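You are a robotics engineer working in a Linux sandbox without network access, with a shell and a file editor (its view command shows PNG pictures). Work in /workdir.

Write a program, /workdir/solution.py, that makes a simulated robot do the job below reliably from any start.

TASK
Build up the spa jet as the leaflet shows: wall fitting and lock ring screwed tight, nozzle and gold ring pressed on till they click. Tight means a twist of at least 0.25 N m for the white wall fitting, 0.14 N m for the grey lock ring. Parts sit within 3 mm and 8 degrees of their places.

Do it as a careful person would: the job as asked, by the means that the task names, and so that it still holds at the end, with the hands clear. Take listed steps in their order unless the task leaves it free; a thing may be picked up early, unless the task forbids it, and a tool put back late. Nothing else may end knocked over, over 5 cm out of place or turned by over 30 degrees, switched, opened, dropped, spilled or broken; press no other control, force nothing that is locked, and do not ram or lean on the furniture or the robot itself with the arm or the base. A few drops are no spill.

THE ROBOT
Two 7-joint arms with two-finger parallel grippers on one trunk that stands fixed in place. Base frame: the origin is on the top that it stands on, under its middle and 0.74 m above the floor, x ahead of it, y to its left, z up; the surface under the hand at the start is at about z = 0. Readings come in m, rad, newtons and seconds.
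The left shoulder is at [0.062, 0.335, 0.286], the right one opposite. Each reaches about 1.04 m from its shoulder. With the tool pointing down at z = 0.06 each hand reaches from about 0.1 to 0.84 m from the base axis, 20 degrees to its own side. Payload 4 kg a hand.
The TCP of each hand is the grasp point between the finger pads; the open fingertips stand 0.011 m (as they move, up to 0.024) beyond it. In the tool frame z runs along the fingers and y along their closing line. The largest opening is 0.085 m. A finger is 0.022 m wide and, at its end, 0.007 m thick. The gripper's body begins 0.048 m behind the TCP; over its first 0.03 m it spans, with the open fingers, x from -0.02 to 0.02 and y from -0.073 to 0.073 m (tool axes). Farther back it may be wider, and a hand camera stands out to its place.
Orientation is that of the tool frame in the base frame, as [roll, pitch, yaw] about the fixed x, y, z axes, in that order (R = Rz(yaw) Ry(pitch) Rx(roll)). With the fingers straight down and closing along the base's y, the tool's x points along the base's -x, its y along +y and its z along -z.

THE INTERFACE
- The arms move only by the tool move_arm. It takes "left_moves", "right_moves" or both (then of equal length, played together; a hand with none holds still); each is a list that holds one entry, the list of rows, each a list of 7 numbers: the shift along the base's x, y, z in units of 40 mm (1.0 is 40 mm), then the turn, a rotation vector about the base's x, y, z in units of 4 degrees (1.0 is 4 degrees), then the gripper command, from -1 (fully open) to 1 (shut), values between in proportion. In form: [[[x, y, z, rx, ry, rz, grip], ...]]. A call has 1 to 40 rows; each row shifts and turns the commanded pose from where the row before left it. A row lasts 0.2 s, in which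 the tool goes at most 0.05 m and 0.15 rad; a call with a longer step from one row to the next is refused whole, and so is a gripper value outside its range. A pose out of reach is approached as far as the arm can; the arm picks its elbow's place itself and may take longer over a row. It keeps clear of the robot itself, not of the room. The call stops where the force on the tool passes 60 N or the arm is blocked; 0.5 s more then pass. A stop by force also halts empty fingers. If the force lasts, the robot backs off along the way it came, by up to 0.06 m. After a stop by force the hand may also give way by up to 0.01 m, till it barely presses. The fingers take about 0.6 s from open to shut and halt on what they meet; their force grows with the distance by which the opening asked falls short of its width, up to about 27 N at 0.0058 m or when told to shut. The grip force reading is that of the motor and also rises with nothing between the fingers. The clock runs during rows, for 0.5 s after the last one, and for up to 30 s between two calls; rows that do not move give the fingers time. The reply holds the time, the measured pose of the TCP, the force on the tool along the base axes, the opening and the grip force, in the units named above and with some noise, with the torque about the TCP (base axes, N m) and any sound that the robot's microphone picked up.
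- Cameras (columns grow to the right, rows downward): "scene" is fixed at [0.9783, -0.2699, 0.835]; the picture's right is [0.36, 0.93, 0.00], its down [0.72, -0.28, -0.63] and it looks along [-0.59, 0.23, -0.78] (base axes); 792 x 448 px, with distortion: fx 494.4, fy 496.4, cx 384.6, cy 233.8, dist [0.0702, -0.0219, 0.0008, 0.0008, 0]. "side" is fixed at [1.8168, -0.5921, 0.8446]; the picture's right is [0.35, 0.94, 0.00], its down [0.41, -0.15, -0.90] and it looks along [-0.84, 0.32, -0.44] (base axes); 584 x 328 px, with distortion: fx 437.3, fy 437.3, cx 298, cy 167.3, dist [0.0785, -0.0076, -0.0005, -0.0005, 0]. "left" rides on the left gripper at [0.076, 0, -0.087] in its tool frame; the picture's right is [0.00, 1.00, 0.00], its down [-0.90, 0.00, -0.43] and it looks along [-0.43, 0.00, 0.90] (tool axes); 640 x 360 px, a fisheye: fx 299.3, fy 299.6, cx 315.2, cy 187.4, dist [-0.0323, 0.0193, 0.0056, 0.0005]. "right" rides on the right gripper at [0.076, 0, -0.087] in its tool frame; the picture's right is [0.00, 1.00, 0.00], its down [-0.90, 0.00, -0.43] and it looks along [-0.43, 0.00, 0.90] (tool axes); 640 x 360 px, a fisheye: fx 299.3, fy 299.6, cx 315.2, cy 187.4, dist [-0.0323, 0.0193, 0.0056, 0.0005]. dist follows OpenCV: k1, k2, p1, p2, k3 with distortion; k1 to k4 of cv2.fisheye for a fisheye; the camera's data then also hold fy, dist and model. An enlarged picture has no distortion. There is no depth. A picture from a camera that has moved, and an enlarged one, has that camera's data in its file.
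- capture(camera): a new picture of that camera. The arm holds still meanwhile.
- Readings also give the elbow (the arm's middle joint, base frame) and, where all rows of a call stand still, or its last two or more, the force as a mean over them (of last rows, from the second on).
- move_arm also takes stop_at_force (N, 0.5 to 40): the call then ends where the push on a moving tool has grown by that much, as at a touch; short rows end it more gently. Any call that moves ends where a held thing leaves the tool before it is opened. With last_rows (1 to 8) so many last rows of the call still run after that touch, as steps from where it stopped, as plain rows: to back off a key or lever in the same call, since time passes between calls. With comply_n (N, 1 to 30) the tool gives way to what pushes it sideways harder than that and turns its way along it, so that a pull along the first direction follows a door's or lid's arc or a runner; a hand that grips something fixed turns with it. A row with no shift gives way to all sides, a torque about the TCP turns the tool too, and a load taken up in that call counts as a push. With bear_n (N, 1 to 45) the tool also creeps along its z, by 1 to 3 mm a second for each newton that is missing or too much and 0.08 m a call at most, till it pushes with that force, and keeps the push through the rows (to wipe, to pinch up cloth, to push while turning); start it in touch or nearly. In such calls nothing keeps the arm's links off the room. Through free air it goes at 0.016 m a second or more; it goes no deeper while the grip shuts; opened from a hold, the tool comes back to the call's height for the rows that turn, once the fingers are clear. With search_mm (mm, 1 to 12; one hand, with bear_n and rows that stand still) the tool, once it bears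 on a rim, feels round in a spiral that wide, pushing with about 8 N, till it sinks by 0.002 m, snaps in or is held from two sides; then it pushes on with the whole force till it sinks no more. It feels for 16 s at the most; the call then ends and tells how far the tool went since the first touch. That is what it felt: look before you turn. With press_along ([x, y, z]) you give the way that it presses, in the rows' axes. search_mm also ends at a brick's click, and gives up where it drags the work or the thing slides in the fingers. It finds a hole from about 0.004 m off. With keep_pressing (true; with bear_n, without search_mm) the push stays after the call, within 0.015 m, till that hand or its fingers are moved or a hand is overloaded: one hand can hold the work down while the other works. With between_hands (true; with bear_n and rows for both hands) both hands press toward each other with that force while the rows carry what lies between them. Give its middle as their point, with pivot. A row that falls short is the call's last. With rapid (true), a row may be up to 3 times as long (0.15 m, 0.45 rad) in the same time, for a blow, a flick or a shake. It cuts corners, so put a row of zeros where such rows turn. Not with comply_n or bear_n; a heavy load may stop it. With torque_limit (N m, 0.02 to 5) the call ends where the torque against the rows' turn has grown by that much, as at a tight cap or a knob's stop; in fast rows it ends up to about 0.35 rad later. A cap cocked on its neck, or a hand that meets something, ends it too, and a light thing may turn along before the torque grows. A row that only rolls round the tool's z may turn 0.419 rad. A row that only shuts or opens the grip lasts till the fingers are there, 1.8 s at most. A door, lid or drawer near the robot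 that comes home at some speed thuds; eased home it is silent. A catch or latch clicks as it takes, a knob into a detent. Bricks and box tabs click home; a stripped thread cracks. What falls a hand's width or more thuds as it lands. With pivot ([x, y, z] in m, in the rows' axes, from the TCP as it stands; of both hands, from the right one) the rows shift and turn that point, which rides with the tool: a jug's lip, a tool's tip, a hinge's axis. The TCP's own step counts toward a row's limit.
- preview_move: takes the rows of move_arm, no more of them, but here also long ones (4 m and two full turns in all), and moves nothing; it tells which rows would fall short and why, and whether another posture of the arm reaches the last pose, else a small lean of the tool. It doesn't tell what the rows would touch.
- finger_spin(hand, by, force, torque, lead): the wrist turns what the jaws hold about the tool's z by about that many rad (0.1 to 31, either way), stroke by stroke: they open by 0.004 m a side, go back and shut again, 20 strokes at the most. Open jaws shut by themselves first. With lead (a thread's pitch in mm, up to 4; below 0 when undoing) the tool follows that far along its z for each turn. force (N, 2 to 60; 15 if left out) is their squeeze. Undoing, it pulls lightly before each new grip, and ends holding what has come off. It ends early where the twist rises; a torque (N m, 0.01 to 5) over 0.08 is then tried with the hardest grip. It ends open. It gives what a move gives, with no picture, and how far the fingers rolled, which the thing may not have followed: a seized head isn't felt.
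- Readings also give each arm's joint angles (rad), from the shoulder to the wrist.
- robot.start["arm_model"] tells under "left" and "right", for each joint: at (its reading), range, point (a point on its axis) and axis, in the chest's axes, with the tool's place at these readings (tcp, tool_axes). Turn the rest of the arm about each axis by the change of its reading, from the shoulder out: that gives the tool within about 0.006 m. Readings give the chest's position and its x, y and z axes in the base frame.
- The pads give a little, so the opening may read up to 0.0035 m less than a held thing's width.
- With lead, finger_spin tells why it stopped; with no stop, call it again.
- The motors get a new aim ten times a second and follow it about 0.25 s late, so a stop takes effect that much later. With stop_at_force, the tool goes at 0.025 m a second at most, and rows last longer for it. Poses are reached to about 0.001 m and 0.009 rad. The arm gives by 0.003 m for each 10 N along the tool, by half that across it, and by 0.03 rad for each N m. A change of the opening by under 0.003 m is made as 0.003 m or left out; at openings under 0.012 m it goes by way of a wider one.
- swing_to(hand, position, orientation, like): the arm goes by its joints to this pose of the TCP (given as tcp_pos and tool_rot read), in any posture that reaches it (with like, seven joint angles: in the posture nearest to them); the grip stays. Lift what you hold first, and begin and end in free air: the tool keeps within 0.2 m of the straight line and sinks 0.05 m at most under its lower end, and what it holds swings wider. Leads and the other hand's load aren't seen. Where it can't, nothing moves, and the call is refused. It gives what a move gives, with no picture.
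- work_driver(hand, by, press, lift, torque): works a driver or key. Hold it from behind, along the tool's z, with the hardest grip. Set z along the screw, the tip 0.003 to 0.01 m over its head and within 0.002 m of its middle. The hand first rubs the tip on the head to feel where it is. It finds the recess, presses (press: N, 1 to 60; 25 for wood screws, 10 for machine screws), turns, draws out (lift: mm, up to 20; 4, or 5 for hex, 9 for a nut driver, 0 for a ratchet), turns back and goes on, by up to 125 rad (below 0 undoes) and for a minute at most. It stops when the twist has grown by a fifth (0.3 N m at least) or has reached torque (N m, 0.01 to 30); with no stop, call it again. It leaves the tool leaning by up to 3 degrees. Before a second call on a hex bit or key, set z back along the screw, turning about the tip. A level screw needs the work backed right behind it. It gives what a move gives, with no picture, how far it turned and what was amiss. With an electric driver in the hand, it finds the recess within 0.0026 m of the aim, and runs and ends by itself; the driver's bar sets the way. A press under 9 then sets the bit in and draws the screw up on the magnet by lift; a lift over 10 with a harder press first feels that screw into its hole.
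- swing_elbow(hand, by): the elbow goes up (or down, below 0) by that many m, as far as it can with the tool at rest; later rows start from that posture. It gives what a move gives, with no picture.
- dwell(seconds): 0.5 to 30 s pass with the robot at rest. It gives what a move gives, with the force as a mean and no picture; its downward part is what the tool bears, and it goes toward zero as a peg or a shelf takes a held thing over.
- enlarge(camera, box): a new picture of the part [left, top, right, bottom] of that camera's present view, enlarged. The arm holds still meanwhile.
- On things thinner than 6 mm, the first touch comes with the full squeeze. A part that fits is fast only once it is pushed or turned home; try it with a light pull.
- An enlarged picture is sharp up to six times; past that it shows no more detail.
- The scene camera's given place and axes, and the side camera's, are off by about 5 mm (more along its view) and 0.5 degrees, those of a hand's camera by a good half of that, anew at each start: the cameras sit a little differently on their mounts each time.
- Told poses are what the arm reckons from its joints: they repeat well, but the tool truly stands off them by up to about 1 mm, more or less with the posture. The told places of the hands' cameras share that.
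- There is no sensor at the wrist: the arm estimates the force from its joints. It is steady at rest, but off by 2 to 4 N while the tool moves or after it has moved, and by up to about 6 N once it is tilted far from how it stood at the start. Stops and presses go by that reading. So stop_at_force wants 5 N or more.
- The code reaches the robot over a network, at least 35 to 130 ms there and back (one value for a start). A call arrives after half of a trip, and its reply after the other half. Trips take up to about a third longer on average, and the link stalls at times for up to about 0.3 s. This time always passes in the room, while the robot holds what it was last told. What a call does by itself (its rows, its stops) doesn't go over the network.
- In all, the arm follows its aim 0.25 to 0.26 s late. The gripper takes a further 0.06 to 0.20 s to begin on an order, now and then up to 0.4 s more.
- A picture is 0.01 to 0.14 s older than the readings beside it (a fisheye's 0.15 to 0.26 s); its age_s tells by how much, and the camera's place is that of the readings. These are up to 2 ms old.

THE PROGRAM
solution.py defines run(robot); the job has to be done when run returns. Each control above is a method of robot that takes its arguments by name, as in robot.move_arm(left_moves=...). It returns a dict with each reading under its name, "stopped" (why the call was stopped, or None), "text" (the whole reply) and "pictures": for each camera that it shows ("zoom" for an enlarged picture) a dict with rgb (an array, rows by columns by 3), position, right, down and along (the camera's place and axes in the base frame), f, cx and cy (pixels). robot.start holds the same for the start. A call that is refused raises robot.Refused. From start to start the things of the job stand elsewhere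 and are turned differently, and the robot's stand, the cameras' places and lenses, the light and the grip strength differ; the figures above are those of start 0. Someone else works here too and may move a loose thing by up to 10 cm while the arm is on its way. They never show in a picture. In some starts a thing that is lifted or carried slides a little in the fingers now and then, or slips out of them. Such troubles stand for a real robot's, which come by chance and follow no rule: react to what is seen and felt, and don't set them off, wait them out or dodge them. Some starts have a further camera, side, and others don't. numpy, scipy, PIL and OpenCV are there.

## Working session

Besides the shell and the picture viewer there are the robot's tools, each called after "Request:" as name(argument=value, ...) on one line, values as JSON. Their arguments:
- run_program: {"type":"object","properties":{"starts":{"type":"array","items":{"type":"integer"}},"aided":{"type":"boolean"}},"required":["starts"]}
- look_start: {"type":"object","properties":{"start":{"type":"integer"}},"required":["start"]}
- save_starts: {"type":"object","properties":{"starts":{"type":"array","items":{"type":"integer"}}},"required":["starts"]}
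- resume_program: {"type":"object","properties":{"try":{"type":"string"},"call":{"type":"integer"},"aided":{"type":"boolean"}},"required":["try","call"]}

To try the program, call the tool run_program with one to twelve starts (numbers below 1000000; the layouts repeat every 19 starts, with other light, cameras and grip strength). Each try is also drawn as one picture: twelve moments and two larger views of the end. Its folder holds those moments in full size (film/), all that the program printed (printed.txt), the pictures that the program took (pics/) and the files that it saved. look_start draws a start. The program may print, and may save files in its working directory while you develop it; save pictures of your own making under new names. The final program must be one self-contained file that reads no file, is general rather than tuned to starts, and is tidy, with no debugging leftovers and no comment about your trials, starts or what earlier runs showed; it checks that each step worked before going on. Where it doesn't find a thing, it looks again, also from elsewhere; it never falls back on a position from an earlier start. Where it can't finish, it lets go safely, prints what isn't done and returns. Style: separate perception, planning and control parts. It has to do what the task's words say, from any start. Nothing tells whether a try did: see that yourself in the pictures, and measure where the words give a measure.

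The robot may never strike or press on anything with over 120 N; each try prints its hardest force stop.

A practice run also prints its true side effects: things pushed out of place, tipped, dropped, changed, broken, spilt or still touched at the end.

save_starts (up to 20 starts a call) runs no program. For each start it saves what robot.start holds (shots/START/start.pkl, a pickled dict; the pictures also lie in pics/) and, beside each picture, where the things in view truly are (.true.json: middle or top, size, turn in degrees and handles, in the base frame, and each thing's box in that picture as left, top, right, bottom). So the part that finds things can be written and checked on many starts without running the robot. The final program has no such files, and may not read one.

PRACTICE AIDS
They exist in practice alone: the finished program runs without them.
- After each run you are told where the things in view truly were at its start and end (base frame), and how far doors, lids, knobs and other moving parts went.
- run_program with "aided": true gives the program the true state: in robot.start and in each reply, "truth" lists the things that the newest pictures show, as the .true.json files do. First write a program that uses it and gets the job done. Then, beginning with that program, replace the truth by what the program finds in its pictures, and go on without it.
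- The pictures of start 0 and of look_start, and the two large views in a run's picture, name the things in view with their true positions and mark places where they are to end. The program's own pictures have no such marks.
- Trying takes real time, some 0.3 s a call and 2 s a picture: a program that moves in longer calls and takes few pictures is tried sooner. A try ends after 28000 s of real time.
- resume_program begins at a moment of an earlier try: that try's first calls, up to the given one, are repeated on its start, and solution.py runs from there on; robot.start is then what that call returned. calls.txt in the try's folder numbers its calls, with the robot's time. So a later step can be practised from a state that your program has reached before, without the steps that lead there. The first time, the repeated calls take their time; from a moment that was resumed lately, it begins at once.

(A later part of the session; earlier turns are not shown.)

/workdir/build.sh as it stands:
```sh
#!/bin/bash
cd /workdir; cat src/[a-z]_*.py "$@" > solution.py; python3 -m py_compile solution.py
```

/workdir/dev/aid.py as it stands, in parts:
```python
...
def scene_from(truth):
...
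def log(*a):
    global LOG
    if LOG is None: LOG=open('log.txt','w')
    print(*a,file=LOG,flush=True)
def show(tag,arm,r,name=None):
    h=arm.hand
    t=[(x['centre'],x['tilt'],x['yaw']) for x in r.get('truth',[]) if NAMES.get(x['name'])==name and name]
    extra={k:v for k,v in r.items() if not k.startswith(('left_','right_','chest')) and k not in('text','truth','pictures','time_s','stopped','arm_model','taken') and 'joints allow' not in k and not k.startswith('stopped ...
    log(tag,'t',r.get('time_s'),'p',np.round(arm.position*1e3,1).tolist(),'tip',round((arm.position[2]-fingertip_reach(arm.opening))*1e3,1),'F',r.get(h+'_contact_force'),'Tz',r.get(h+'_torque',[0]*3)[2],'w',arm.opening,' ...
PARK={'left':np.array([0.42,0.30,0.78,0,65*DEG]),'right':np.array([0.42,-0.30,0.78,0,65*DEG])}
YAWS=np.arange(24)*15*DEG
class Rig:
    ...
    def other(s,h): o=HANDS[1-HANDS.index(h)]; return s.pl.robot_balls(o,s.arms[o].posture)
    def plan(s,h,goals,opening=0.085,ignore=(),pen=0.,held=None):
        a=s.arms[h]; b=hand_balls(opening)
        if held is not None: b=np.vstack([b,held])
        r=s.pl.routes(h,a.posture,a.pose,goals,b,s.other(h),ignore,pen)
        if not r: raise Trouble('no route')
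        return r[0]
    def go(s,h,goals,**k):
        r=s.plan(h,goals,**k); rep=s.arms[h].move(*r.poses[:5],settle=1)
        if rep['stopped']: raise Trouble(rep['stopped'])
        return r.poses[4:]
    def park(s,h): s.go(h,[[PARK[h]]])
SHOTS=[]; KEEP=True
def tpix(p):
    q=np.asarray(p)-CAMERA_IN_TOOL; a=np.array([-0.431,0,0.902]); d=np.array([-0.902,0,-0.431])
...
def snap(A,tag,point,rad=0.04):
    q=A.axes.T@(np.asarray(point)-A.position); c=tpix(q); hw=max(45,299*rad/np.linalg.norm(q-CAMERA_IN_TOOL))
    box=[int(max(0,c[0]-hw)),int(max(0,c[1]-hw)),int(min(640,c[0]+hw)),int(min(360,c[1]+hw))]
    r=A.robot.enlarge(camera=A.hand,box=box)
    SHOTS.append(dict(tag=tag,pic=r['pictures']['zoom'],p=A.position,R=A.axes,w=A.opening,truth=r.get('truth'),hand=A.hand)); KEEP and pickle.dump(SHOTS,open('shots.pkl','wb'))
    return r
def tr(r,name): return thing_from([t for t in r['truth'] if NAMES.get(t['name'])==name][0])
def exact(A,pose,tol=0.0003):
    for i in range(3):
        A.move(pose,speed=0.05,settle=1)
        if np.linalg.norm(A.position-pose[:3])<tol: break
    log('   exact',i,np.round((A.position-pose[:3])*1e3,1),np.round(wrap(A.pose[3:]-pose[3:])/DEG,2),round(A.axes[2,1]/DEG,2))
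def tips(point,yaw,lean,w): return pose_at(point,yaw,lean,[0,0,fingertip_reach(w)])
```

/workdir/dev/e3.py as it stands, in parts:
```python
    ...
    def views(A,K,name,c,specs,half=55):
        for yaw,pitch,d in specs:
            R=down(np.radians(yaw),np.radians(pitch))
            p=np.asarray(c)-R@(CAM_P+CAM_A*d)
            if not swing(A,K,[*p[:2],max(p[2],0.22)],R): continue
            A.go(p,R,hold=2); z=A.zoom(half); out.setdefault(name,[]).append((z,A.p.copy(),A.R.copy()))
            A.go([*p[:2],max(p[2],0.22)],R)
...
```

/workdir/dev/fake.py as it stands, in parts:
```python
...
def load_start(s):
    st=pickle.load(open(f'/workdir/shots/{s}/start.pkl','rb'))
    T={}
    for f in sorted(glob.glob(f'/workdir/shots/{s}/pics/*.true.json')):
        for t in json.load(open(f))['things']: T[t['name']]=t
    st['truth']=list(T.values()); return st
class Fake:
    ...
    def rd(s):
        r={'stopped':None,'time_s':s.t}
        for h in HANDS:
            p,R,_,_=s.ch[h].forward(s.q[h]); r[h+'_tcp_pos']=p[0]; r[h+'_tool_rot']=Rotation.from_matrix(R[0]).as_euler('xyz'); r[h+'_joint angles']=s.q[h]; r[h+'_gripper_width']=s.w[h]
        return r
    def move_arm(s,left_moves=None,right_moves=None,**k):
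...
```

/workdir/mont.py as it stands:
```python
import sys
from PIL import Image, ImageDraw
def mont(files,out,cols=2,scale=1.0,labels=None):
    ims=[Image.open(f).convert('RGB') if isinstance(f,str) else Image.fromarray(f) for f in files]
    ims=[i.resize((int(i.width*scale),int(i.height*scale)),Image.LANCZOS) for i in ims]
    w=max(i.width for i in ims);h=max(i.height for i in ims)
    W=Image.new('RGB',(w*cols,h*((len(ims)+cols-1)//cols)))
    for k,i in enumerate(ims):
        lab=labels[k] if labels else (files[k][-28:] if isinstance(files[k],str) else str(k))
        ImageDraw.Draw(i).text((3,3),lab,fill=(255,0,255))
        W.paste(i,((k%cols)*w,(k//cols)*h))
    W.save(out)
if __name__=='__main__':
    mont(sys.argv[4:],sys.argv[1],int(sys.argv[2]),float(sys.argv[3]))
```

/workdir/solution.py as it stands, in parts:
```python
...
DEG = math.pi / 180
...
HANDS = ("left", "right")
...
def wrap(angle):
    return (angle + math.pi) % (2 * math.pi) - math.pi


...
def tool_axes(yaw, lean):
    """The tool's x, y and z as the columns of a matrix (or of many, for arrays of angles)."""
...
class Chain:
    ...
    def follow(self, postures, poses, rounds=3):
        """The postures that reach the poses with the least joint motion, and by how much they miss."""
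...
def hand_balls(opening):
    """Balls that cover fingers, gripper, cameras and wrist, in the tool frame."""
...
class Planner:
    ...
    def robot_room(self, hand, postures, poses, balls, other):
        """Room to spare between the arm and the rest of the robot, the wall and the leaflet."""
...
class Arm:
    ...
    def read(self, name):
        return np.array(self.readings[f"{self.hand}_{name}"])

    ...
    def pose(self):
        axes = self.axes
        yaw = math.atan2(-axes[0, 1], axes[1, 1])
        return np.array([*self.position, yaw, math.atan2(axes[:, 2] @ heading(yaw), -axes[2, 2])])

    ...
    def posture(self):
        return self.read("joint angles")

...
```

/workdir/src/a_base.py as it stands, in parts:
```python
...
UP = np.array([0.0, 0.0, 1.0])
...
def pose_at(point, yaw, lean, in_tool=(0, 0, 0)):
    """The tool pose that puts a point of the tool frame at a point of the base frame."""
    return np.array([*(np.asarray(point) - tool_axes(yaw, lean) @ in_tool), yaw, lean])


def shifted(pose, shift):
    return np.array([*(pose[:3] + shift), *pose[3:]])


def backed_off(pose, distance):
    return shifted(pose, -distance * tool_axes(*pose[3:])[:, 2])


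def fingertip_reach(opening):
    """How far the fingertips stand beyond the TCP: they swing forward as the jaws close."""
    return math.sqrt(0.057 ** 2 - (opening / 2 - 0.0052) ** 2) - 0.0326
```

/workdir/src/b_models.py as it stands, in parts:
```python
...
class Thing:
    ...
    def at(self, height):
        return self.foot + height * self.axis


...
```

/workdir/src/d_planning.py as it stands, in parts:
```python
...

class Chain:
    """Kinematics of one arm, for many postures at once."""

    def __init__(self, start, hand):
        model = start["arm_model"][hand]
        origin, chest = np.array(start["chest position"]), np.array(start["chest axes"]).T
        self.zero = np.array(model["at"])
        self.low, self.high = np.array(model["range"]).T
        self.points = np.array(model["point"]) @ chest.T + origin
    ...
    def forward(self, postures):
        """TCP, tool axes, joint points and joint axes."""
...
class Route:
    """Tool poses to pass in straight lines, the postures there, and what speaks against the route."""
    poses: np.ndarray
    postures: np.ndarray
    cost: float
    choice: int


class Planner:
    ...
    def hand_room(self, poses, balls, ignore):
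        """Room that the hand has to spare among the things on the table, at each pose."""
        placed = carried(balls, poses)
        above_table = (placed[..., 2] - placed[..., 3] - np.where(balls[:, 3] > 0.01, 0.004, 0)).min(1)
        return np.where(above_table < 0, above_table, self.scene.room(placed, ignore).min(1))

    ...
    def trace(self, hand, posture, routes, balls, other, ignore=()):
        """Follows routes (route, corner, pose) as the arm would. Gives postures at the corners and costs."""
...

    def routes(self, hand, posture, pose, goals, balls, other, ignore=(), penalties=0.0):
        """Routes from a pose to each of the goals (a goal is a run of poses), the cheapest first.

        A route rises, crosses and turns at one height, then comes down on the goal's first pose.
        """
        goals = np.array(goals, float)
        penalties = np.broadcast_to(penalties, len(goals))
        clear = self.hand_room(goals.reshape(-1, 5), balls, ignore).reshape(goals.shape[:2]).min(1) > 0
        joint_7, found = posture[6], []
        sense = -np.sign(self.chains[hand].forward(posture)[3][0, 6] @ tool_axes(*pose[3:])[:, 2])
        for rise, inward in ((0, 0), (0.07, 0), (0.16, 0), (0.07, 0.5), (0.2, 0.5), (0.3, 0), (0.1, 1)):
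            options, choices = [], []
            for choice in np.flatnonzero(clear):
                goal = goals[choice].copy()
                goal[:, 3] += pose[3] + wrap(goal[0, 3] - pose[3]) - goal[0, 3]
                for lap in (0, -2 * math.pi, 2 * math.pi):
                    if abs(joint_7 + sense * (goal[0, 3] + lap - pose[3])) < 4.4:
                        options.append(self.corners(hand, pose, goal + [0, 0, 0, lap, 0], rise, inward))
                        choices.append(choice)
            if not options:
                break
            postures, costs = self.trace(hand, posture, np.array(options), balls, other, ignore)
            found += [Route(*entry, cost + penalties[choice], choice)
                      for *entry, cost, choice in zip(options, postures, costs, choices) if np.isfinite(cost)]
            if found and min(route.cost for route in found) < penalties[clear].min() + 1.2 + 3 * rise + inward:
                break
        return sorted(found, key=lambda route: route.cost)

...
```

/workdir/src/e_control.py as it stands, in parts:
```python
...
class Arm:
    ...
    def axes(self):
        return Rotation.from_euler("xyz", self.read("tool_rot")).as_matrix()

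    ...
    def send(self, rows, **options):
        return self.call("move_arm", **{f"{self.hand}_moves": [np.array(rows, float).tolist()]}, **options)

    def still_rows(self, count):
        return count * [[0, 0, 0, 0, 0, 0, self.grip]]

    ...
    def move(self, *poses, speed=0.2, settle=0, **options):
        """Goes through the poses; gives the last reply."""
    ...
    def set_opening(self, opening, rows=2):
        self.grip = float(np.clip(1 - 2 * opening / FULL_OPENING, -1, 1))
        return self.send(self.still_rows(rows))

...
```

View /workdir/v/a.png

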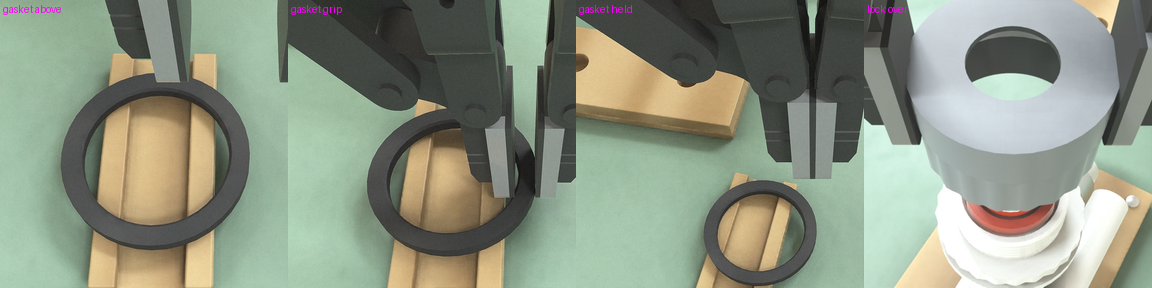

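```bash
cd /workdir && cat > dev/e9.py <<'EOF'
import os
BODY=np.array([0.45,-0.0164,0])
def run(robot):
  try:
    v=int(os.getcwd().split('start')[-1])//19
    sc=scene_from(robot.start['truth']); rig=Rig(robot,sc); A=rig.arms['right']; A.move(shifted(A.pose,np.array([0,-0.15,0.1]))); h='left'; A=rig.arms[h]; name='gasket'
    side,tipz,width,close,op=[(0.0245,0.0005,0.008,0,0.02),(0,-0.003,0.05,0.05,0.075),(0,-0.003,0.046,0.046,0.075),(0,-0.003,0.04,0.04,0.075)][v%4]
    A.set_opening(op,1)
    for i in range(2):
        t=sc.things[name]
        G=[pose_at(t.foot+tipz*UP,y,0,[0,side,fingertip_reach(width)]) for y in (sc.rest[2],sc.rest[2]+math.pi)]
        P=rig.go(h,[[backed_off(g,0.06),g] for g in G],opening=op,ignore=[name]); sc.things[name]=tr(A.robot.capture(camera=h),name)
        if np.linalg.norm(sc.things[name].foot-t.foot)<0.0005: break
    A.move(shifted(P[1],0.003*UP),speed=0.1)
    if side: r=A.move(shifted(P[1],-0.003*UP),speed=0.008,stop_at_force=5); show('touch',A,r); A.send([[0,0,0.0003/0.04,0,0,0,A.grip]])
    else: exact(A,P[1])
    r=A.set_opening(close,1); r=A.send(A.still_rows(3)); show('grip',A,r,name); snap(A,'grip',t.at(0))
    foot=A.axes.T@(t.foot-A.position)
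    for dz,sp in ((0.01,0.02),(0.04,0.05),(0.11,0.2)):
        r=A.move(shifted(A.pose,dz*UP),speed=sp,settle=2); r2=snap(A,'held',A.position+A.axes@foot); show('lifted',A,dict(r,truth=r2['truth']),name)
    foot=A.axes.T@(tr(r2,name).foot-A.position); log(foot); del sc.things[name]
    P=rig.go(h,[[pose_at(BODY+0.11*UP,y,0,foot)] for y in YAWS],opening=width)
    g=shifted(P[0],-0.018*UP); A.move(g,speed=0.05); exact(A,g); r2=snap(A,'over',BODY+0.087*UP); show('over',A,dict(r,truth=r2['truth']),name)
    r=A.move(shifted(g,-0.009*UP),speed=0.008,stop_at_force=5); r2=snap(A,'down',BODY+0.087*UP); show('down',A,dict(r,truth=r2['truth']),name)
    r=A.set_opening(op,1); show('open',A,r,name); r=A.move(shifted(A.pose,0.05*UP),settle=2); r2=snap(A,'in',BODY+0.087*UP); show('end',A,dict(r,truth=r2['truth']),name)
  except Exception as e:
    import traceback; log(traceback.format_exc())
EOF
./build.sh dev/aid.py dev/e9.py
```

```text
(no output)
```

Request:
run_program(starts=[0,19,38,57], aided=true)

```text
start 0: the program ran to its end; ended at 32 s after 27 calls; force stops 0; side effects: none; picture: runs/015_start0/film.png
truly, at the start (base frame, m): black gasket middle [0.157, -0.121, 0.011], turned 10.0 degrees; red ball seat middle [0.501, -0.16, 0.009], turned -139.0 degrees; silver eyeball middle [0.382, -0.119, 0.021], turned 43.0 degrees; blue nozzle middle [0.396, 0.126, 0.009], turned -115.0 degrees; white wall fitting middle [0.156, 0.074, 0.018], turned -98.0 degrees; grey lock ring middle [0.631, 0.025, 0.015], turned 102.0 degrees; gold face ring middle [0.726, -0.006, 0.009], turned 83.0 degrees; spa jet leaflet middle [0.498, 0.283, 0.133], turned 6.0 degrees; jet parts block middle [0.26, -0.016, 0.008], turned 0.0 degrees
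truly, at the end (base frame, m): black gasket middle [0.45, -0.016, 0.087], turned 15.0 degrees; red ball seat middle [0.501, -0.16, 0.009], turned -139.0 degrees; silver eyeball middle [0.382, -0.119, 0.021], turned 43.0 degrees; blue nozzle middle [0.396, 0.126, 0.009], turned -115.0 degrees; white wall fitting middle [0.156, 0.074, 0.018], turned -98.0 degrees; grey lock ring middle [0.631, 0.025, 0.015], turned 102.0 degrees; gold face ring middle [0.726, -0.006, 0.009], turned 83.0 degrees; jet parts block middle [0.26, -0.016, 0.008], turned 0.0 degrees; spa jet leaflet middle [0.498, 0.283, 0.133], turned 6.0 degrees; gasket rest middle [0.157, -0.12, 0.004], turned 8.0 degrees

start 19: the program ran to its end; ended at 30 s after 28 calls; force stops 0; side effects: none; picture: runs/015_start19/film.png
truly, at the start (base frame, m): black gasket middle [0.157, -0.121, 0.011], turned 10.0 degrees; red ball seat middle [0.501, -0.16, 0.009], turned -139.0 degrees; silver eyeball middle [0.382, -0.119, 0.021], turned 43.0 degrees; blue nozzle middle [0.396, 0.126, 0.009], turned -115.0 degrees; white wall fitting middle [0.156, 0.074, 0.018], turned -98.0 degrees; grey lock ring middle [0.631, 0.025, 0.015], turned 102.0 degrees; gold face ring middle [0.726, -0.006, 0.009], turned 83.0 degrees; spa jet leaflet middle [0.498, 0.283, 0.133], turned 6.0 degrees; jet parts block middle [0.26, -0.016, 0.008], turned 0.0 degrees; gasket rest middle [0.157, -0.121, 0.004], turned 10.0 degrees
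truly, at the end (base frame, m): black gasket middle [0.157, -0.123, 0.011], turned 10.0 degrees; red ball seat middle [0.501, -0.16, 0.009], turned -139.0 degrees; silver eyeball middle [0.382, -0.119, 0.021], turned 43.0 degrees; blue nozzle middle [0.396, 0.126, 0.009], turned -115.0 degrees; white wall fitting middle [0.156, 0.074, 0.018], turned -98.0 degrees; grey lock ring middle [0.631, 0.025, 0.015], turned 102.0 degrees; gold face ring middle [0.726, -0.006, 0.009], turned 83.0 degrees; jet parts block middle [0.26, -0.016, 0.008], turned 0.0 degrees; spa jet leaflet middle [0.498, 0.283, 0.133], turned 6.0 degrees; gasket rest middle [0.157, -0.123, 0.004], turned 10.0 degrees

start 38: the program ran to its end; ended at 29 s after 26 calls; force stops 0; side effects: none; picture: runs/015_start38/film.png
truly, at the start (base frame, m): black gasket middle [0.157, -0.121, 0.011], turned 10.0 degrees; red ball seat middle [0.501, -0.16, 0.009], turned -139.0 degrees; silver eyeball middle [0.382, -0.119, 0.021], turned 43.0 degrees; blue nozzle middle [0.396, 0.126, 0.009], turned -115.0 degrees; white wall fitting middle [0.156, 0.074, 0.018], turned -98.0 degrees; grey lock ring middle [0.631, 0.025, 0.015], turned 102.0 degrees; gold face ring middle [0.726, -0.006, 0.009], turned 83.0 degrees; spa jet leaflet middle [0.498, 0.283, 0.133], turned 6.0 degrees; jet parts block middle [0.26, -0.016, 0.008], turned 0.0 degrees
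truly, at the end (base frame, m): black gasket middle [0.157, -0.122, 0.011], turned 10.0 degrees; red ball seat middle [0.501, -0.16, 0.009], turned -139.0 degrees; silver eyeball middle [0.382, -0.119, 0.021], turned 43.0 degrees; blue nozzle middle [0.396, 0.126, 0.009], turned -115.0 degrees; white wall fitting middle [0.156, 0.074, 0.018], turned -98.0 degrees; grey lock ring middle [0.631, 0.025, 0.015], turned 102.0 degrees; gold face ring middle [0.726, -0.006, 0.009], turned 83.0 degrees; jet parts block middle [0.26, -0.016, 0.008], turned 0.0 degrees; spa jet leaflet middle [0.498, 0.283, 0.133], turned 6.0 degrees; gasket rest middle [0.157, -0.12, 0.004], turned 10.0 degrees

start 57: the program ran to its end; ended at 31 s after 28 calls; force stops 0; side effects: none; picture: runs/015_start57/film.png
truly, at the start (base frame, m): black gasket middle [0.157, -0.121, 0.011], turned 10.0 degrees; red ball seat middle [0.501, -0.16, 0.009], turned -139.0 degrees; silver eyeball middle [0.382, -0.119, 0.021], turned 43.0 degrees; blue nozzle middle [0.396, 0.126, 0.009], turned -115.0 degrees; white wall fitting middle [0.156, 0.074, 0.018], turned -98.0 degrees; grey lock ring middle [0.631, 0.025, 0.015], turned 102.0 degrees; gold face ring middle [0.726, -0.006, 0.009], turned 83.0 degrees; spa jet leaflet middle [0.498, 0.284, 0.133], turned 6.0 degrees; jet parts block middle [0.26, -0.016, 0.008], turned 0.0 degrees; gasket rest middle [0.157, -0.121, 0.004], turned 10.0 degrees
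truly, at the end (base frame, m): black gasket middle [0.157, -0.121, 0.011], turned 10.0 degrees; red ball seat middle [0.501, -0.16, 0.009], turned -139.0 degrees; silver eyeball middle [0.382, -0.119, 0.021], turned 43.0 degrees; blue nozzle middle [0.396, 0.126, 0.009], turned -115.0 degrees; white wall fitting middle [0.156, 0.074, 0.018], turned -98.0 degrees; grey lock ring middle [0.631, 0.025, 0.015], turned 102.0 degrees; gold face ring middle [0.726, -0.006, 0.009], turned 83.0 degrees; jet parts block middle [0.26, -0.016, 0.008], turned 0.0 degrees; spa jet leaflet middle [0.498, 0.284, 0.133], turned 6.0 degrees; gasket rest middle [0.157, -0.122, 0.004], turned 10.0 degrees
```

```bash
cd /workdir && for d in runs/015*; do echo $d; grep -v exact $d/log.txt | cut -c1-200; done
```

```text
runs/015_start0
touch t 10.3 p [161.3, -145.4, 31.9] tip 7.7 F [-1.2, 1.6, 3.7] Tz -0.01 w 0.0199 g 0.1 stopped in row 5 (left hand): the force on the tool changed by as much as w  
grip t 13.6 p [161.3, -145.1, 32.2] tip 7.8 F [-1.2, 1.6, 2.6] Tz -0.08 w 0.0084 g 26.7   [([0.157, -0.121, 0.011], 1, 9.0)]
lifted t 15.4 p [161.0, -145.0, 42.2] tip 17.8 F [-1.3, 0.6, -0.3] Tz -0.06 w 0.0084 g 26.5   [([0.157, -0.12, 0.021], 1, 9.0)]
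lifted t 17.4 p [161.4, -145.4, 82.2] tip 57.8 F [-1.2, 1.7, -0.6] Tz -0.09 w 0.0084 g 26.5   [([0.157, -0.12, 0.061], 2, 9.0)]
lifted t 19.1 p [161.3, -145.1, 192.4] tip 168.0 F [-2.0, 0.6, 1.4] Tz 0.11 w 0.0084 g 26.9   [([0.157, -0.12, 0.171], 1, 9.0)]
[-3.08602346e-05  2.55042625e-02  2.38590301e-02]
over t 19.1 p [456.7, -40.3, 116.5] tip 92.1 F [-2.0, 0.6, 1.4] Tz 0.11 w 0.0084 g 26.9   [([0.45, -0.016, 0.095], 1, 14.0)]
down t 28.9 p [456.5, -41.0, 111.1] tip 86.7 F [-1.0, 0.9, -1.0] Tz 0.21 w 0.0084 g 26.5 stopped in row 7 (left hand): the force on the tool changed by as much as w  [([0.45, -0.017, 0.09], 1, 14.0)]
open t 30.2 p [456.6, -41.0, 111.0] tip 86.8 F [-0.7, 0.7, -1.6] Tz 0.2 w 0.0204 g 0.0   [([0.45, -0.016, 0.087], 0, 15.0)]
end t 31.7 p [456.5, -41.3, 160.9] tip 136.7 F [-0.6, -0.3, 0.1] Tz -0.07 w 0.0204 g 0.1   [([0.45, -0.016, 0.087], 0, 15.0)]
runs/015_start19
grip t 13.5 p [157.3, -121.6, 26.2] tip 5.5 F [0.0, 0.3, 0.2] Tz 0.12 w 0.0508 g 0.1   [([0.157, -0.122, 0.011], 0, 10.0)]
lifted t 15.1 p [157.3, -121.4, 36.1] tip 15.3 F [-0.6, -0.1, -0.8] Tz -0.04 w 0.0504 g 0.1   [([0.157, -0.123, 0.011], 0, 10.0)]
lifted t 17.0 p [157.4, -122.0, 75.9] tip 55.1 F [-0.2, 1.1, -0.3] Tz 0.0 w 0.0504 g 0.1   [([0.157, -0.123, 0.011], 0, 10.0)]
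lifted t 18.6 p [157.3, -121.8, 186.2] tip 165.4 F [1.3, 1.0, -1.0] Tz 0.0 w 0.0504 g 0.0   [([0.157, -0.123, 0.011], 0, 10.0)]
[ 0.00085929 -0.00141266  0.17769661]
over t 18.6 p [450.4, -14.2, 270.1] tip 249.3 F [1.3, 1.0, -1.0] Tz 0.0 w 0.0504 g 0.0   [([0.157, -0.123, 0.011], 0, 10.0)]
down t 27.7 p [450.9, -15.6, 259.7] tip 238.9 F [0.0, 0.2, 0.6] Tz -0.02 w 0.0504 g 0.1   [([0.157, -0.123, 0.011], 0, 10.0)]
open t 29.0 p [450.7, -15.6, 260.0] tip 245.7 F [0.1, -0.1, -0.1] Tz -0.06 w 0.0752 g 0.1   [([0.157, -0.123, 0.011], 0, 10.0)]
end t 30.4 p [450.7, -15.2, 310.5] tip 296.2 F [0.3, -0.4, -1.3] Tz 0.04 w 0.0752 g 0.1   [([0.157, -0.123, 0.011], 0, 10.0)]
runs/015_start38
grip t 11.6 p [157.3, -120.9, 26.9] tip 5.5 F [-0.6, 0.4, 0.7] Tz 0.12 w 0.0469 g 1.2   [([0.157, -0.122, 0.011], 0, 10.0)]
lifted t 13.2 p [157.1, -121.0, 36.8] tip 15.3 F [-1.1, 0.3, -0.5] Tz -0.14 w 0.0462 g 0.0   [([0.157, -0.122, 0.011], 0, 10.0)]
lifted t 15.1 p [157.5, -120.5, 77.3] tip 55.8 F [-0.9, -0.5, 0.2] Tz 0.0 w 0.0462 g 0.1   [([0.157, -0.122, 0.011], 0, 10.0)]
lifted t 17.0 p [156.9, -120.4, 187.2] tip 165.7 F [-0.3, -1.4, 0.0] Tz 0.02 w 0.0462 g 0.0   [([0.157, -0.122, 0.011], 0, 10.0)]
[-1.77948661e-04 -2.41373402e-03  1.78690801e-01]
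over t 17.0 p [449.8, -14.1, 270.7] tip 249.2 F [-0.3, -1.4, 0.0] Tz 0.02 w 0.0462 g 0.0   [([0.157, -0.122, 0.011], 0, 10.0)]
down t 26.1 p [448.9, -13.7, 261.7] tip 240.2 F [0.6, 0.0, 1.5] Tz 0.01 w 0.0462 g 0.1   [([0.157, -0.122, 0.011], 0, 10.0)]
open t 27.4 p [448.8, -13.7, 261.6] tip 247.3 F [0.8, 0.4, 1.4] Tz 0.0 w 0.0751 g 0.1   [([0.157, -0.122, 0.011], 0, 10.0)]
end t 28.7 p [448.6, -14.5, 311.8] tip 297.5 F [-1.0, 1.6, -0.3] Tz -0.06 w 0.0751 g 0.0   [([0.157, -0.122, 0.011], 0, 10.0)]
runs/015_start57
grip t 13.6 p [157.0, -121.9, 28.7] tip 6.4 F [-0.1, 1.8, -0.1] Tz 0.0 w 0.0408 g 1.5   [([0.157, -0.122, 0.011], 0, 10.0)]
lifted t 15.2 p [157.1, -121.5, 37.9] tip 15.5 F [-1.5, 3.0, -1.5] Tz 0.01 w 0.0404 g 0.1   [([0.157, -0.121, 0.011], 0, 10.0)]
lifted t 17.1 p [157.0, -122.1, 77.7] tip 55.3 F [0.1, 1.2, -0.6] Tz -0.1 w 0.0404 g 0.1   [([0.157, -0.121, 0.011], 0, 10.0)]
lifted t 18.8 p [156.4, -122.0, 188.2] tip 165.8 F [-0.6, 2.6, -0.9] Tz -0.01 w 0.0404 g 0.2   [([0.157, -0.121, 0.011], 0, 10.0)]
[-0.00112398  0.00077407  0.1796986 ]
over t 18.8 p [449.0, -17.5, 272.3] tip 249.9 F [-0.6, 2.6, -0.9] Tz -0.01 w 0.0404 g 0.2   [([0.157, -0.121, 0.011], 0, 10.0)]
down t 28.3 p [448.9, -17.0, 261.9] tip 239.5 F [-1.1, 1.8, -0.9] Tz 0.08 w 0.0404 g 0.0   [([0.157, -0.121, 0.011], 0, 10.0)]
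open t 29.5 p [449.0, -17.0, 262.0] tip 247.7 F [-1.1, 1.9, -0.9] Tz 0.08 w 0.0752 g 0.1   [([0.157, -0.121, 0.011], 0, 10.0)]
end t 30.9 p [449.2, -16.9, 312.1] tip 297.8 F [-1.6, 2.1, -1.0] Tz -0.04 w 0.0752 g 0.1   [([0.157, -0.121, 0.011], 0, 10.0)]
```

```bash
cd /workdir && python3 - <<'EOF'
s=open('src/d_planning.py').read()
i=s.index("    def routes(self")
s=s[:i]+'''    def stretch(self, hand, poses):
        """The line from the arm's shoulder to its wrist at each pose."""
        wrists = poses[..., :3] - WRIST_TO_TCP * tool_axes(poses[..., 3], poses[..., 4])[..., 2]
        return wrists - self.chains[hand].points[1]

    def plausible(self, hand, goals, balls, ignore=()):
        """Tells quickly which goals (a goal is a run of poses) are in reach and clear of the things."""
        stretch = np.linalg.norm(self.stretch(hand, goals), axis=2)
        fine = (stretch.min(1) > 0.27) & (stretch.max(1) < 0.728)
        if fine.any():
            room = self.hand_room(goals[fine].reshape(-1, 5), balls, ignore)
            fine[fine] = room.reshape(-1, goals.shape[1]).min(1) > 0
        return fine

    def corners(self, hand, pose, goal, rise, bend):
        """A route's corners: it rises, crosses by way of a middle, and comes down on the goal's first pose."""
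        height = max(pose[2], goal[0, 2], min(pose[2], goal[0, 2]) + rise)
        leave, arrive = (shifted(end, min(height - end[2], 0.15 + rise) * UP) for end in (pose, goal[0]))
        between = np.array([leave, (leave + arrive) / 2 + bend, arrive])
        stretch = self.stretch(hand, between)
        length, ends = np.linalg.norm(stretch, axis=1), np.linalg.norm(self.stretch(hand, np.array([pose, goal[0]])), axis=1)
        allowed = np.clip(length, np.minimum(0.36, [ends[0], 1, ends[1]]), np.maximum(0.69, [ends[0], 0, ends[1]]))
        between[:, :3] += stretch * (allowed / length - 1)[:, None]
        return np.vstack([pose, between, goal])

    def best_route(self, hand, posture, pose, goals, balls, other, ignore=(), penalties=0.0):
        """The cheapest route found from a pose to one of the goals, or None. Plain routes are tried first."""
        goals = np.array(goals, float)
        penalties = np.broadcast_to(penalties, len(goals))
        sense = -np.sign(self.chains[hand].forward(posture)[3][0, 6] @ tool_axes(*pose[3:])[:, 2])
        targets = []
        for choice in np.flatnonzero(self.plausible(hand, goals, balls, ignore)):
            for lap in (0, -2 * math.pi, 2 * math.pi):
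                sweep = wrap(goals[choice, 0, 3] - pose[3]) + lap
                if abs(posture[6] + sense * sweep) < 4.4:
                    targets.append((choice, goals[choice] + [0, 0, 0, pose[3] + sweep - goals[choice, 0, 3], 0]))
        if not targets:
            return None
        targets.sort(key=lambda target: penalties[target[0]])
        chance, best = np.random.default_rng(0), None
        for attempt in range(8):
            if attempt < 2:
                batch = [(*target, 0.09 * attempt, 0) for target in targets[:ROUTES_AT_ONCE]]
            else:
                batch = [(*targets[int(len(targets) * chance.random() ** 2)], chance.uniform(0, 0.22),
                          chance.normal(0, [0.1, 0.1, 0.07, 0.5, 0.3])) for _ in range(ROUTES_AT_ONCE)]
            options = np.array([self.corners(hand, pose, *entry[1:]) for entry in batch])
            postures, costs = self.trace(hand, posture, options, balls, other, ignore)
            costs += penalties[[entry[0] for entry in batch]]
            index = costs.argmin()
            if costs[index] < (best.cost if best else np.inf):
                best = Route(hand, options[index], postures[index, -1], costs[index], batch[index][0])
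            if best and best.cost < penalties[targets[0][0]] + 1.0 + 0.5 * attempt:
                break
        return best
'''
s=s.replace('''    """Tool poses to pass in straight lines, the postures there, and what speaks against the route."""
    poses: np.ndarray
    postures: np.ndarray
''','''    """Tool poses to pass in straight lines, the posture at the end, and what speaks against the route."""
    hand: str
    poses: np.ndarray
    posture: np.ndarray
''')
s=s.replace("class Chain:","WRIST_TO_TCP = 0.31\nROUTES_AT_ONCE = 48\n\n\nclass Chain:",1)
open('src/d_planning.py','w').write(s)
s=open('dev/aid.py').read()
s=s.replace("r=s.pl.routes(h,a.posture,a.pose,goals,b,s.other(h),ignore,pen)","r=s.pl.best_route(h,a.posture,a.pose,goals,b,s.other(h),ignore,pen)").replace("return r[0]","return r")
s=s.replace("def park(s,h): s.go(h,[[PARK[h]]])","""def park(s,h):
        sg=1 if h=='left' else -1
        s.go(h,[[[x,sg*y,z,sg*yaw*DEG,l*DEG]] for x,y,z,l in ((0.42,0.3,0.78,65),(0.5,0.3,0.72,65),(0.42,0.36,0.72,50)) for yaw in (0,25,-25)])""")
open('dev/aid.py','w').write(s)
EOF
./build.sh dev/aid.py
cat > /tmp/t2.py <<'EOF'
exec(open('/workdir/solution.py').read()); exec(open('/workdir/dev/fake.py').read())
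for s in list(range(19)):
    st=load_start(s); rb=Fake(st); sc=scene_from(st['truth']); rig=Rig(rb,sc); t0=time.time(); out=[]
    print(s,np.round(sc.body,2),'nozzle',np.round(sc.things['nozzle'].foot[:2],2),end=' ')
    try:
        try: rig.park('left'); rig.park('right')
        except Trouble: out.append('left first failed'); rig.park('right'); rig.park('left')
        for n in ('gasket','fitting','seat','eyeball','lock','gold'):
            t=sc.things[n]; G=[];pen=[]
            for lean in (0,-20,20,-35,35,-50,50):
                for y in YAWS: g=tips(t.foot+(0.008+0.011*abs(math.sin(lean*DEG)))*UP,y,lean*DEG,0.04); G.append([backed_off(g,0.06),g]); pen.append(abs(lean)*0.15)
            R=[]
            for h in HANDS:
                try: R.append(rig.plan(h,G,0.06,[n],np.array(pen)))
                except Trouble: pass
            if not R: out.append(n+' NOPICK'); continue
            r=min(R,key=lambda r:r.cost); h=r.hand; A=rig.arms[h]; A.move(*r.poses,r.poses[-2]); del sc.things[n]
            out.append(f"{n[:2]}:{h[0]}{round(r.poses[-1][4]/DEG)}/{r.cost:.1f}")
            g=[pose_at([*sc.body[:2],0.18],y,0) for y in YAWS]
            rig.go(h,[[x] for x in g]); rig.park(h)
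    except Trouble as e:
        import traceback; out.append('FAIL '+str(traceback.extract_tb(e.__traceback__)[1].name)+' '+h+str(np.round(rig.arms[h].posture,2)))
    print(*out,round(time.time()-t0,1),round(rb.t))
EOF
python3 /tmp/t2.py
```

```text
0 [ 0.45 -0.02  0.  ] nozzle [0.4  0.14] ga:l0/1.3 fi:r0/1.8 se:r0/0.5 ey:r0/0.5 lo:r0/0.6 go:r20/3.5 4.4 89
1 [ 0.28  0.   -1.57] nozzle [0.46 0.31] left first failed FAIL park right[ 0.19 -0.09 -0.39  1.17  0.88  1.36  2.25] 0.7 4
2 [ 0.33  0.05 -1.57] nozzle [0.47 0.34] left first failed FAIL park right[-0.33  0.33 -1.    1.47  0.27  1.49  2.48] 0.6 4
3 [ 0.33 -0.05 -1.57] nozzle [ 0.21 -0.07] left first failed FAIL park right[ 0.28  0.15 -0.4   1.5   0.06  1.51  2.46] 0.6 4
4 [ 0.5  -0.02  0.  ] nozzle [ 0.59 -0.12] left first failed FAIL park right[ 1.94 -0.52  1.15  1.69  0.48  1.67  2.34] 0.4 0
5 [ 0.6  -0.02  0.  ] nozzle [0.51 0.06] ga:r0/0.6 fi:r0/0.6 se:r0/0.5 ey:r0/0.5 lo:r20/3.7 go:r35/5.8 3.6 89
6 [ 0.28  0.   -1.57] nozzle [ 0.4 -0. ] left first failed FAIL park right[ 0.41  0.19 -0.31  1.44  0.06  1.51  2.41] 0.7 4
7 [ 0.33 -0.05 -1.57] nozzle [0.41 0.23] left first failed FAIL park right[ 0.08 -0.1  -0.48  1.17  0.86  1.34  2.26] 0.7 4
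8 [ 0.28 -0.1  -1.57] nozzle [ 0.39 -0.21] ga:r0/0.7 fi:l0/0.5 se:r0/0.5 ey:l0/0.6 lo:l0/0.9 go:l0/1.2 3.4 92
9 [ 0.45 -0.02  0.  ] nozzle [ 0.35 -0.02] ga:l0/1.2 fi:r0/0.7 se:r20/3.5 ey:r0/1.0 lo:r0/0.5 go:r0/0.5 6.1 94
10 [ 0.33 -0.15 -1.57] nozzle [0.17 0.11] ga:r0/0.6 fi:l0/0.5 se:l0/0.7 ey:r0/1.8 lo:r0/0.6 go:l0/0.6 4.1 91
11 [ 0.6  -0.02  0.  ] nozzle [ 0.67 -0.1 ] left first failed FAIL park left[-0.2  -0.17 -0.39  0.95  0.42  1.6   2.67] 0.6 4
12 [ 0.5  -0.02  0.  ] nozzle [ 0.19 -0.22] left first failed FAIL park left[-0.16 -0.11 -0.67  1.16  0.81  1.32  2.29] 0.7 4
13 [ 0.33 -0.05 -1.57] nozzle [ 0.45 -0.1 ] ga:r0/0.7 fi:l0/0.5 se:r0/0.7 ey:r0/0.6 lo:l0/0.7 go:l0/0.7 3.4 92
14 [ 0.6  -0.02  0.  ] nozzle [ 0.29 -0.01] ga:r0/1.0 fi:r0/0.5 se:r20/4.1 ey:r0/0.6 lo:r20/4.6 go:r0/0.5 4.3 87
15 [ 0.33 -0.05 -1.57] nozzle [ 0.43 -0.09] left first failed FAIL park right[ 0.42  0.4  -0.27  1.14  0.1   1.61  2.48] 0.5 0
16 [ 0.6  -0.02  0.  ] nozzle [0.63 0.09] ga:r0/0.6 fi:r0/0.5 se:l50/9.1 ey:l0/1.0 lo:r0/0.6 go:l35/7.0 3.9 91
17 [ 0.45 -0.02  0.  ] nozzle [0.11 0.05] left first failed FAIL park left[ 0.39  0.4  -0.3   1.2   0.12  1.56  2.48] 0.4 0
18 [ 0.23  0.05 -1.57] nozzle [ 0.3  -0.04] ga:r-20/4.4 fi:r0/1.3 se:l0/1.1 ey:r0/0.7 lo:l0/0.7 go:l0/2.0 5.7 102
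```

```bash
cd /workdir && cat > /tmp/t3.py <<'EOF'
exec(open('/workdir/solution.py').read()); exec(open('/workdir/dev/fake.py').read())
for s,h in ((2,'right'),(11,'left'),(4,'left'),(4,'right')):
    st=load_start(s); rb=Fake(st); sc=scene_from(st['truth']); rig=Rig(rb,sc); A=rig.arms[h]; ch=rig.pl.chains[h]; sg=1 if h=='left' else -1
    print(s,h,np.round(A.pose,2),np.round(A.posture,2))
    for g in ([0.42,sg*0.3,0.78,0,65*DEG],[0.42,sg*0.3,0.78,sg*math.pi,-65*DEG]):
        g=np.array([g]); print(' plaus',rig.pl.plausible(h,g[None],hand_balls(0.085)))
        C=rig.pl.corners(h,A.pose,g,0,0); q=A.posture[None]
        for a,b in zip(C[:-1],C[1:]):
            for t in np.linspace(0,1,20): p=(a+t*(b-a))[None]; q,m=ch.follow(q,p)
            print('  ',np.round(b,2),np.round(q[0],2),np.round(m,3),np.round(rig.pl.robot_room(h,q,p,hand_balls(0.085),rig.other(h)),3),np.round(rig.pl.hand_room(p,hand_balls(0.085),()),3))
EOF
python3 /tmp/t3.py
```

```text
2 right [ 0.42 -0.18  0.35 -0.    0.  ] [-0.33  0.33 -1.    1.47  0.27  1.49  2.48]
 plaus [ True]
   [ 0.42 -0.18  0.5  -0.    0.  ] [-0.16  0.36 -0.99  0.92  0.33  2.    2.48] [0.] [0.201] [0.29]
   [ 0.42 -0.24  0.64 -0.    0.57] [-0.63 -0.09 -0.84  0.94  0.06  1.7   2.93] [0.] [0.213] [0.35]
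   [ 0.42 -0.3   0.78  0.    1.13] [-0.53 -0.35 -0.24  1.09 -0.33  1.28  3.3 ] [0.] [0.149] [0.352]
   [ 0.42 -0.3   0.78  0.    1.13] [-0.53 -0.35 -0.24  1.09 -0.33  1.28  3.3 ] [0.] [0.149] [0.352]
 plaus [ True]
   [ 0.42 -0.18  0.5  -0.    0.  ] [-0.16  0.36 -0.99  0.92  0.33  2.    2.48] [0.] [0.201] [0.29]
   [ 0.41 -0.24  0.62 -1.57 -0.57] [-0.62  0.3  -0.8   0.7  -0.4   2.1   1.2 ] [0.] [0.231] [0.304]
   [ 0.42 -0.3   0.78 -3.14 -1.13] [-1.43 -0.46 -0.3   1.08 -1.07  1.6   0.53] [0.] [0.126] [0.352]
   [ 0.42 -0.3   0.78 -3.14 -1.13] [-1.43 -0.46 -0.3   1.08 -1.07  1.6   0.53] [0.] [0.126] [0.352]
11 left [ 0.44  0.13  0.28 -0.   -0.  ] [ 0.06  0.37 -0.58  1.57  0.21  1.27  2.47]
 plaus [ True]
   [ 0.44  0.13  0.43 -0.   -0.  ] [ 0.1   0.33 -0.59  1.13  0.18  1.73  2.51] [0.] [0.04] [0.164]
   [ 0.43  0.22  0.6  -0.    0.57] [-0.1  -0.09 -0.49  1.11  0.17  1.58  2.79] [0.] [0.038] [0.143]
   [0.42 0.3  0.78 0.   1.13] [-0.09 -0.33 -0.13  1.09  0.01  1.25  3.09] [0.] [0.04] [0.06]
   [0.42 0.3  0.78 0.   1.13] [-0.09 -0.33 -0.13  1.09  0.01  1.25  3.09] [0.] [0.04] [0.06]
 plaus [ True]
   [ 0.44  0.13  0.43 -0.   -0.  ] [ 0.1   0.33 -0.59  1.13  0.18  1.73  2.51] [0.] [0.04] [0.164]
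   [ 0.43  0.22  0.6   1.57 -0.57] [-0.33  0.28 -0.34  0.71 -0.55  2.09  1.28] [0.] [-0.011] [0.019]
   [ 0.42  0.3   0.78  3.14 -1.13] [-0.91 -0.39 -0.29  1.09 -0.64  1.37  0.33] [0.] [0.061] [0.06]
   [ 0.42  0.3   0.78  3.14 -1.13] [-0.91 -0.39 -0.29  1.09 -0.64  1.37  0.33] [0.] [0.061] [0.06]
4 left [0.37 0.08 0.37 0.   0.  ] [ 0.48  0.22 -0.26  1.41  0.06  1.52  2.4 ]
 plaus [ True]
   [0.37 0.08 0.52 0.   0.  ] [ 0.54  0.3  -0.26  0.81  0.09  2.04  2.39] [0.] [0.049] [0.257]
   [0.39 0.19 0.65 0.   0.57] [ 0.47 -0.04 -0.2   0.89  0.35  1.81  2.63] [0.] [0.031] [0.172]
   [0.42 0.3  0.78 0.   1.13] [ 0.43 -0.32  0.03  1.09  0.39  1.29  2.86] [0.] [-0.018] [0.06]
   [0.42 0.3  0.78 0.   1.13] [ 0.43 -0.32  0.03  1.09  0.39  1.29  2.86] [0.] [-0.018] [0.06]
 plaus [ True]
   [0.37 0.08 0.52 0.   0.  ] [ 0.54  0.3  -0.26  0.81  0.09  2.04  2.39] [0.] [0.049] [0.257]
   [ 0.39  0.19  0.63  1.57 -0.57] [-0.09  0.19 -0.03  0.71 -0.69  2.16  1.22] [0.] [0.019] [0.049]
   [ 0.42  0.3   0.78  3.14 -1.13] [-0.6  -0.36 -0.25  1.09 -0.38  1.29  0.19] [0.] [0.053] [0.06]
   [ 0.42  0.3   0.78  3.14 -1.13] [-0.6  -0.36 -0.25  1.09 -0.38  1.29  0.19] [0.] [0.053] [0.06]
4 right [ 0.36 -0.29  0.38 -0.   -0.  ] [ 1.94 -0.52  1.15  1.69  0.48  1.67  2.34]
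 plaus [ True]
   [ 0.36 -0.29  0.53 -0.   -0.  ] [ 2.1  -0.4   1.23  1.14  0.43  2.1   2.48] [0.] [0.153] [0.481]
   [ 0.39 -0.3   0.65 -0.    0.57] [ 1.77 -0.34  0.67  1.    0.79  1.97  2.53] [0.] [0.205] [0.593]
   [ 0.42 -0.3   0.78  0.    1.13] [ 1.61 -0.41  0.29  1.1   1.19  1.68  2.48] [0.] [0.251] [0.66]
   [ 0.42 -0.3   0.78  0.    1.13] [ 1.61 -0.41  0.29  1.1   1.19  1.68  2.48] [0.] [0.251] [0.66]
 plaus [ True]
   [ 0.36 -0.29  0.53 -0.   -0.  ] [ 2.1  -0.4   1.23  1.14  0.43  2.1   2.48] [0.] [0.153] [0.481]
   [ 0.37 -0.29  0.63 -1.57 -0.57] [ 2.07 -0.34  1.86  0.73 -0.29  2.19  1.21] [0.] [0.206] [0.58]
   [ 0.42 -0.3   0.78 -3.14 -1.13] [ 1.19  0.55  3.01  1.1  -1.59  2.02  0.62] [0.] [0.166] [0.66]
   [ 0.42 -0.3   0.78 -3.14 -1.13] [ 1.19  0.55  3.01  1.1  -1.59  2.02  0.62] [0.] [0.166] [0.66]
```

```bash
cd /workdir && python3 - <<'EOF'
s=open('src/d_planning.py').read()
s=s.replace('''        height = max(pose[2], goal[0, 2], min(pose[2], goal[0, 2]) + rise)
        leave, arrive = (shifted(end, min(height - end[2], 0.15 + rise) * UP) for end in (pose, goal[0]))
''','''        height = min(max(pose[2], goal[0, 2], min(pose[2], goal[0, 2]) + rise), 0.2 + rise)
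        leave, arrive = (shifted(end, max(height - end[2], 0) * UP) for end in (pose, goal[0]))
''')
open('src/d_planning.py','w').write(s)
s=open('dev/aid.py').read()
s=s.replace("for yaw in (0,25,-25)])","for yaw,l in ((0,l),(25,l),(-25,l),(180,-l),(155,-l),(205,-l),(130,-l))])").replace("(0.5,0.3,0.72,65),(0.42,0.36,0.72,50)","(0.52,0.3,0.72,65),(0.42,0.36,0.7,50),(0.55,0.36,0.68,80)")
open('dev/aid.py','w').write(s)
EOF
./build.sh dev/aid.py; python3 /tmp/t2.py
```

```text
0 [ 0.45 -0.02  0.  ] nozzle [0.4  0.14] ga:l0/1.1 fi:r0/1.4 se:r0/0.5 ey:r0/0.5 lo:r0/0.5 go:r-20/3.5 4.4 86
1 [ 0.28  0.   -1.57] nozzle [0.46 0.31] ga:r-35/6.3 fi:r0/0.7 se:l0/0.5 ey:l0/0.6 lo:l0/0.6 go:l20/5.0 5.6 94
2 [ 0.33  0.05 -1.57] nozzle [0.47 0.34] ga:r-20/4.8 fi:r0/0.6 se:r0/1.5 ey:r0/0.5 lo:r0/0.6 go:r0/0.8 5.0 89
3 [ 0.33 -0.05 -1.57] nozzle [ 0.21 -0.07] ga:r0/1.0 fi:l0/0.6 se:l0/0.6 ey:r0/0.5 lo:r0/0.5 go:l0/0.7 3.4 91
4 [ 0.5  -0.02  0.  ] nozzle [ 0.59 -0.12] ga:l0/1.1 fi:r0/0.6 se:r35/5.9 ey:r0/0.5 lo:r0/0.5 go:r0/0.5 3.5 87
5 [ 0.6  -0.02  0.  ] nozzle [0.51 0.06] ga:r0/0.6 fi:r0/0.6 se:r0/0.5 ey:r0/0.5 lo:r20/3.7 go:r35/5.9 3.3 87
6 [ 0.28  0.   -1.57] nozzle [ 0.4 -0. ] ga:r0/0.7 fi:r0/0.6 se:r0/0.6 ey:r-35/6.5 lo:r0/1.1 go:l0/1.0 4.6 90
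7 [ 0.33 -0.05 -1.57] nozzle [0.41 0.23] ga:r0/1.8 fi:l0/0.5 se:r0/0.5 ey:l0/0.5 lo:l0/0.5 go:l0/1.2 4.2 88
8 [ 0.28 -0.1  -1.57] nozzle [ 0.39 -0.21] ga:r0/0.7 fi:l0/0.5 se:r0/0.5 ey:l0/0.5 lo:l0/0.8 go:l0/1.3 3.3 90
9 [ 0.45 -0.02  0.  ] nozzle [ 0.35 -0.02] ga:l0/1.2 fi:r0/0.7 se:r20/3.5 ey:r0/1.0 lo:r0/0.5 go:r0/0.5 5.2 88
10 [ 0.33 -0.15 -1.57] nozzle [0.17 0.11] ga:r0/0.6 fi:l0/0.5 se:l0/0.7 ey:r0/1.0 lo:r0/0.5 go:l0/0.6 3.6 90
11 [ 0.6  -0.02  0.  ] nozzle [ 0.67 -0.1 ] ga:r0/0.6 fi:r0/0.5 se:r0/0.6 ey:r0/0.6 lo:r0/0.5 go:l0/1.3 3.3 84
12 [ 0.5  -0.02  0.  ] nozzle [ 0.19 -0.22] ga:l0/1.1 fi:l0/1.1 se:r20/3.6 ey:r0/0.5 lo:r0/0.6 go:l0/0.5 4.2 87
13 [ 0.33 -0.05 -1.57] nozzle [ 0.45 -0.1 ] ga:r0/0.7 fi:l0/0.5 se:r0/0.6 ey:r0/0.6 lo:l0/0.7 go:l0/0.6 3.4 91
14 [ 0.6  -0.02  0.  ] nozzle [ 0.29 -0.01] ga:r0/0.9 fi:r0/0.5 se:l20/4.0 ey:r0/0.6 lo:r20/4.8 go:r0/0.5 3.5 86
15 [ 0.33 -0.05 -1.57] nozzle [ 0.43 -0.09] ga:r0/0.6 fi:r0/0.7 se:r0/0.5 ey:r0/0.8 lo:l0/1.1 go:r0/0.5 3.6 90
16 [ 0.6  -0.02  0.  ] nozzle [0.63 0.09] ga:r0/0.6 fi:r0/0.5 se:l50/9.0 ey:l0/0.9 lo:r0/0.6 go:l35/7.0 3.6 90
17 [ 0.45 -0.02  0.  ] nozzle [0.11 0.05] ga:l0/2.3 fi:r0/0.5 se:l0/1.0 ey:r0/0.6 lo:r20/3.5 go:r0/0.5 4.7 86
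18 [ 0.23  0.05 -1.57] nozzle [ 0.3  -0.04] ga:r0/2.5 fi:r0/1.1 se:l0/1.1 ey:r0/0.7 lo:l0/0.6 go:l20/4.1 5.4 95
```

```bash
cd /workdir && python3 - <<'EOF'
import pickle
from mont import mont
S=pickle.load(open('runs/009_start0/shots.pkl','rb')); print([s['tag'] for s in S])
o=pickle.load(open('runs/004_start0/views.pkl','rb')); print({k:len(v) for k,v in o.items()})
o2=pickle.load(open('runs/006_start0/views.pkl','rb')); print({k:len(v) for k,v in o2.items()} if isinstance(o2,dict) else len(o2))
D=pickle.load(open('runs/010_start18/data.pkl','rb')); print([s['tag'] for s in D['hover']])
ims=[s['pic']['rgb'][::-1,::-1].copy() for s in D['hover']]+[S[0]['pic']['rgb'][::-1,::-1].copy()]
mont(ims,'v/a.png',4,0.45)
EOF
```

```text
['lying', 'lying grip', 'laid', 'lying lean', 'lean grip', 'lean held', 'stood', 'standing', 'standing grip', 'nozzle held', 'pressed', 'nozzle in']
{'body': 5, 'seat': 3, 'eye': 3, 'lock': 3, 'gold': 3, 'nozzle': 2, 'block': 2, 'gasket': 3, 'fit': 3}
{'grip': 4, 'bodyR': 8, 'gold': 1, 'fit': 4, 'eye': 3, 'block': 2, 'bodyL': 7}
['seat', 'eyeball', 'nozzle', 'lock', 'gasket', 'fitting', 'gold']
```

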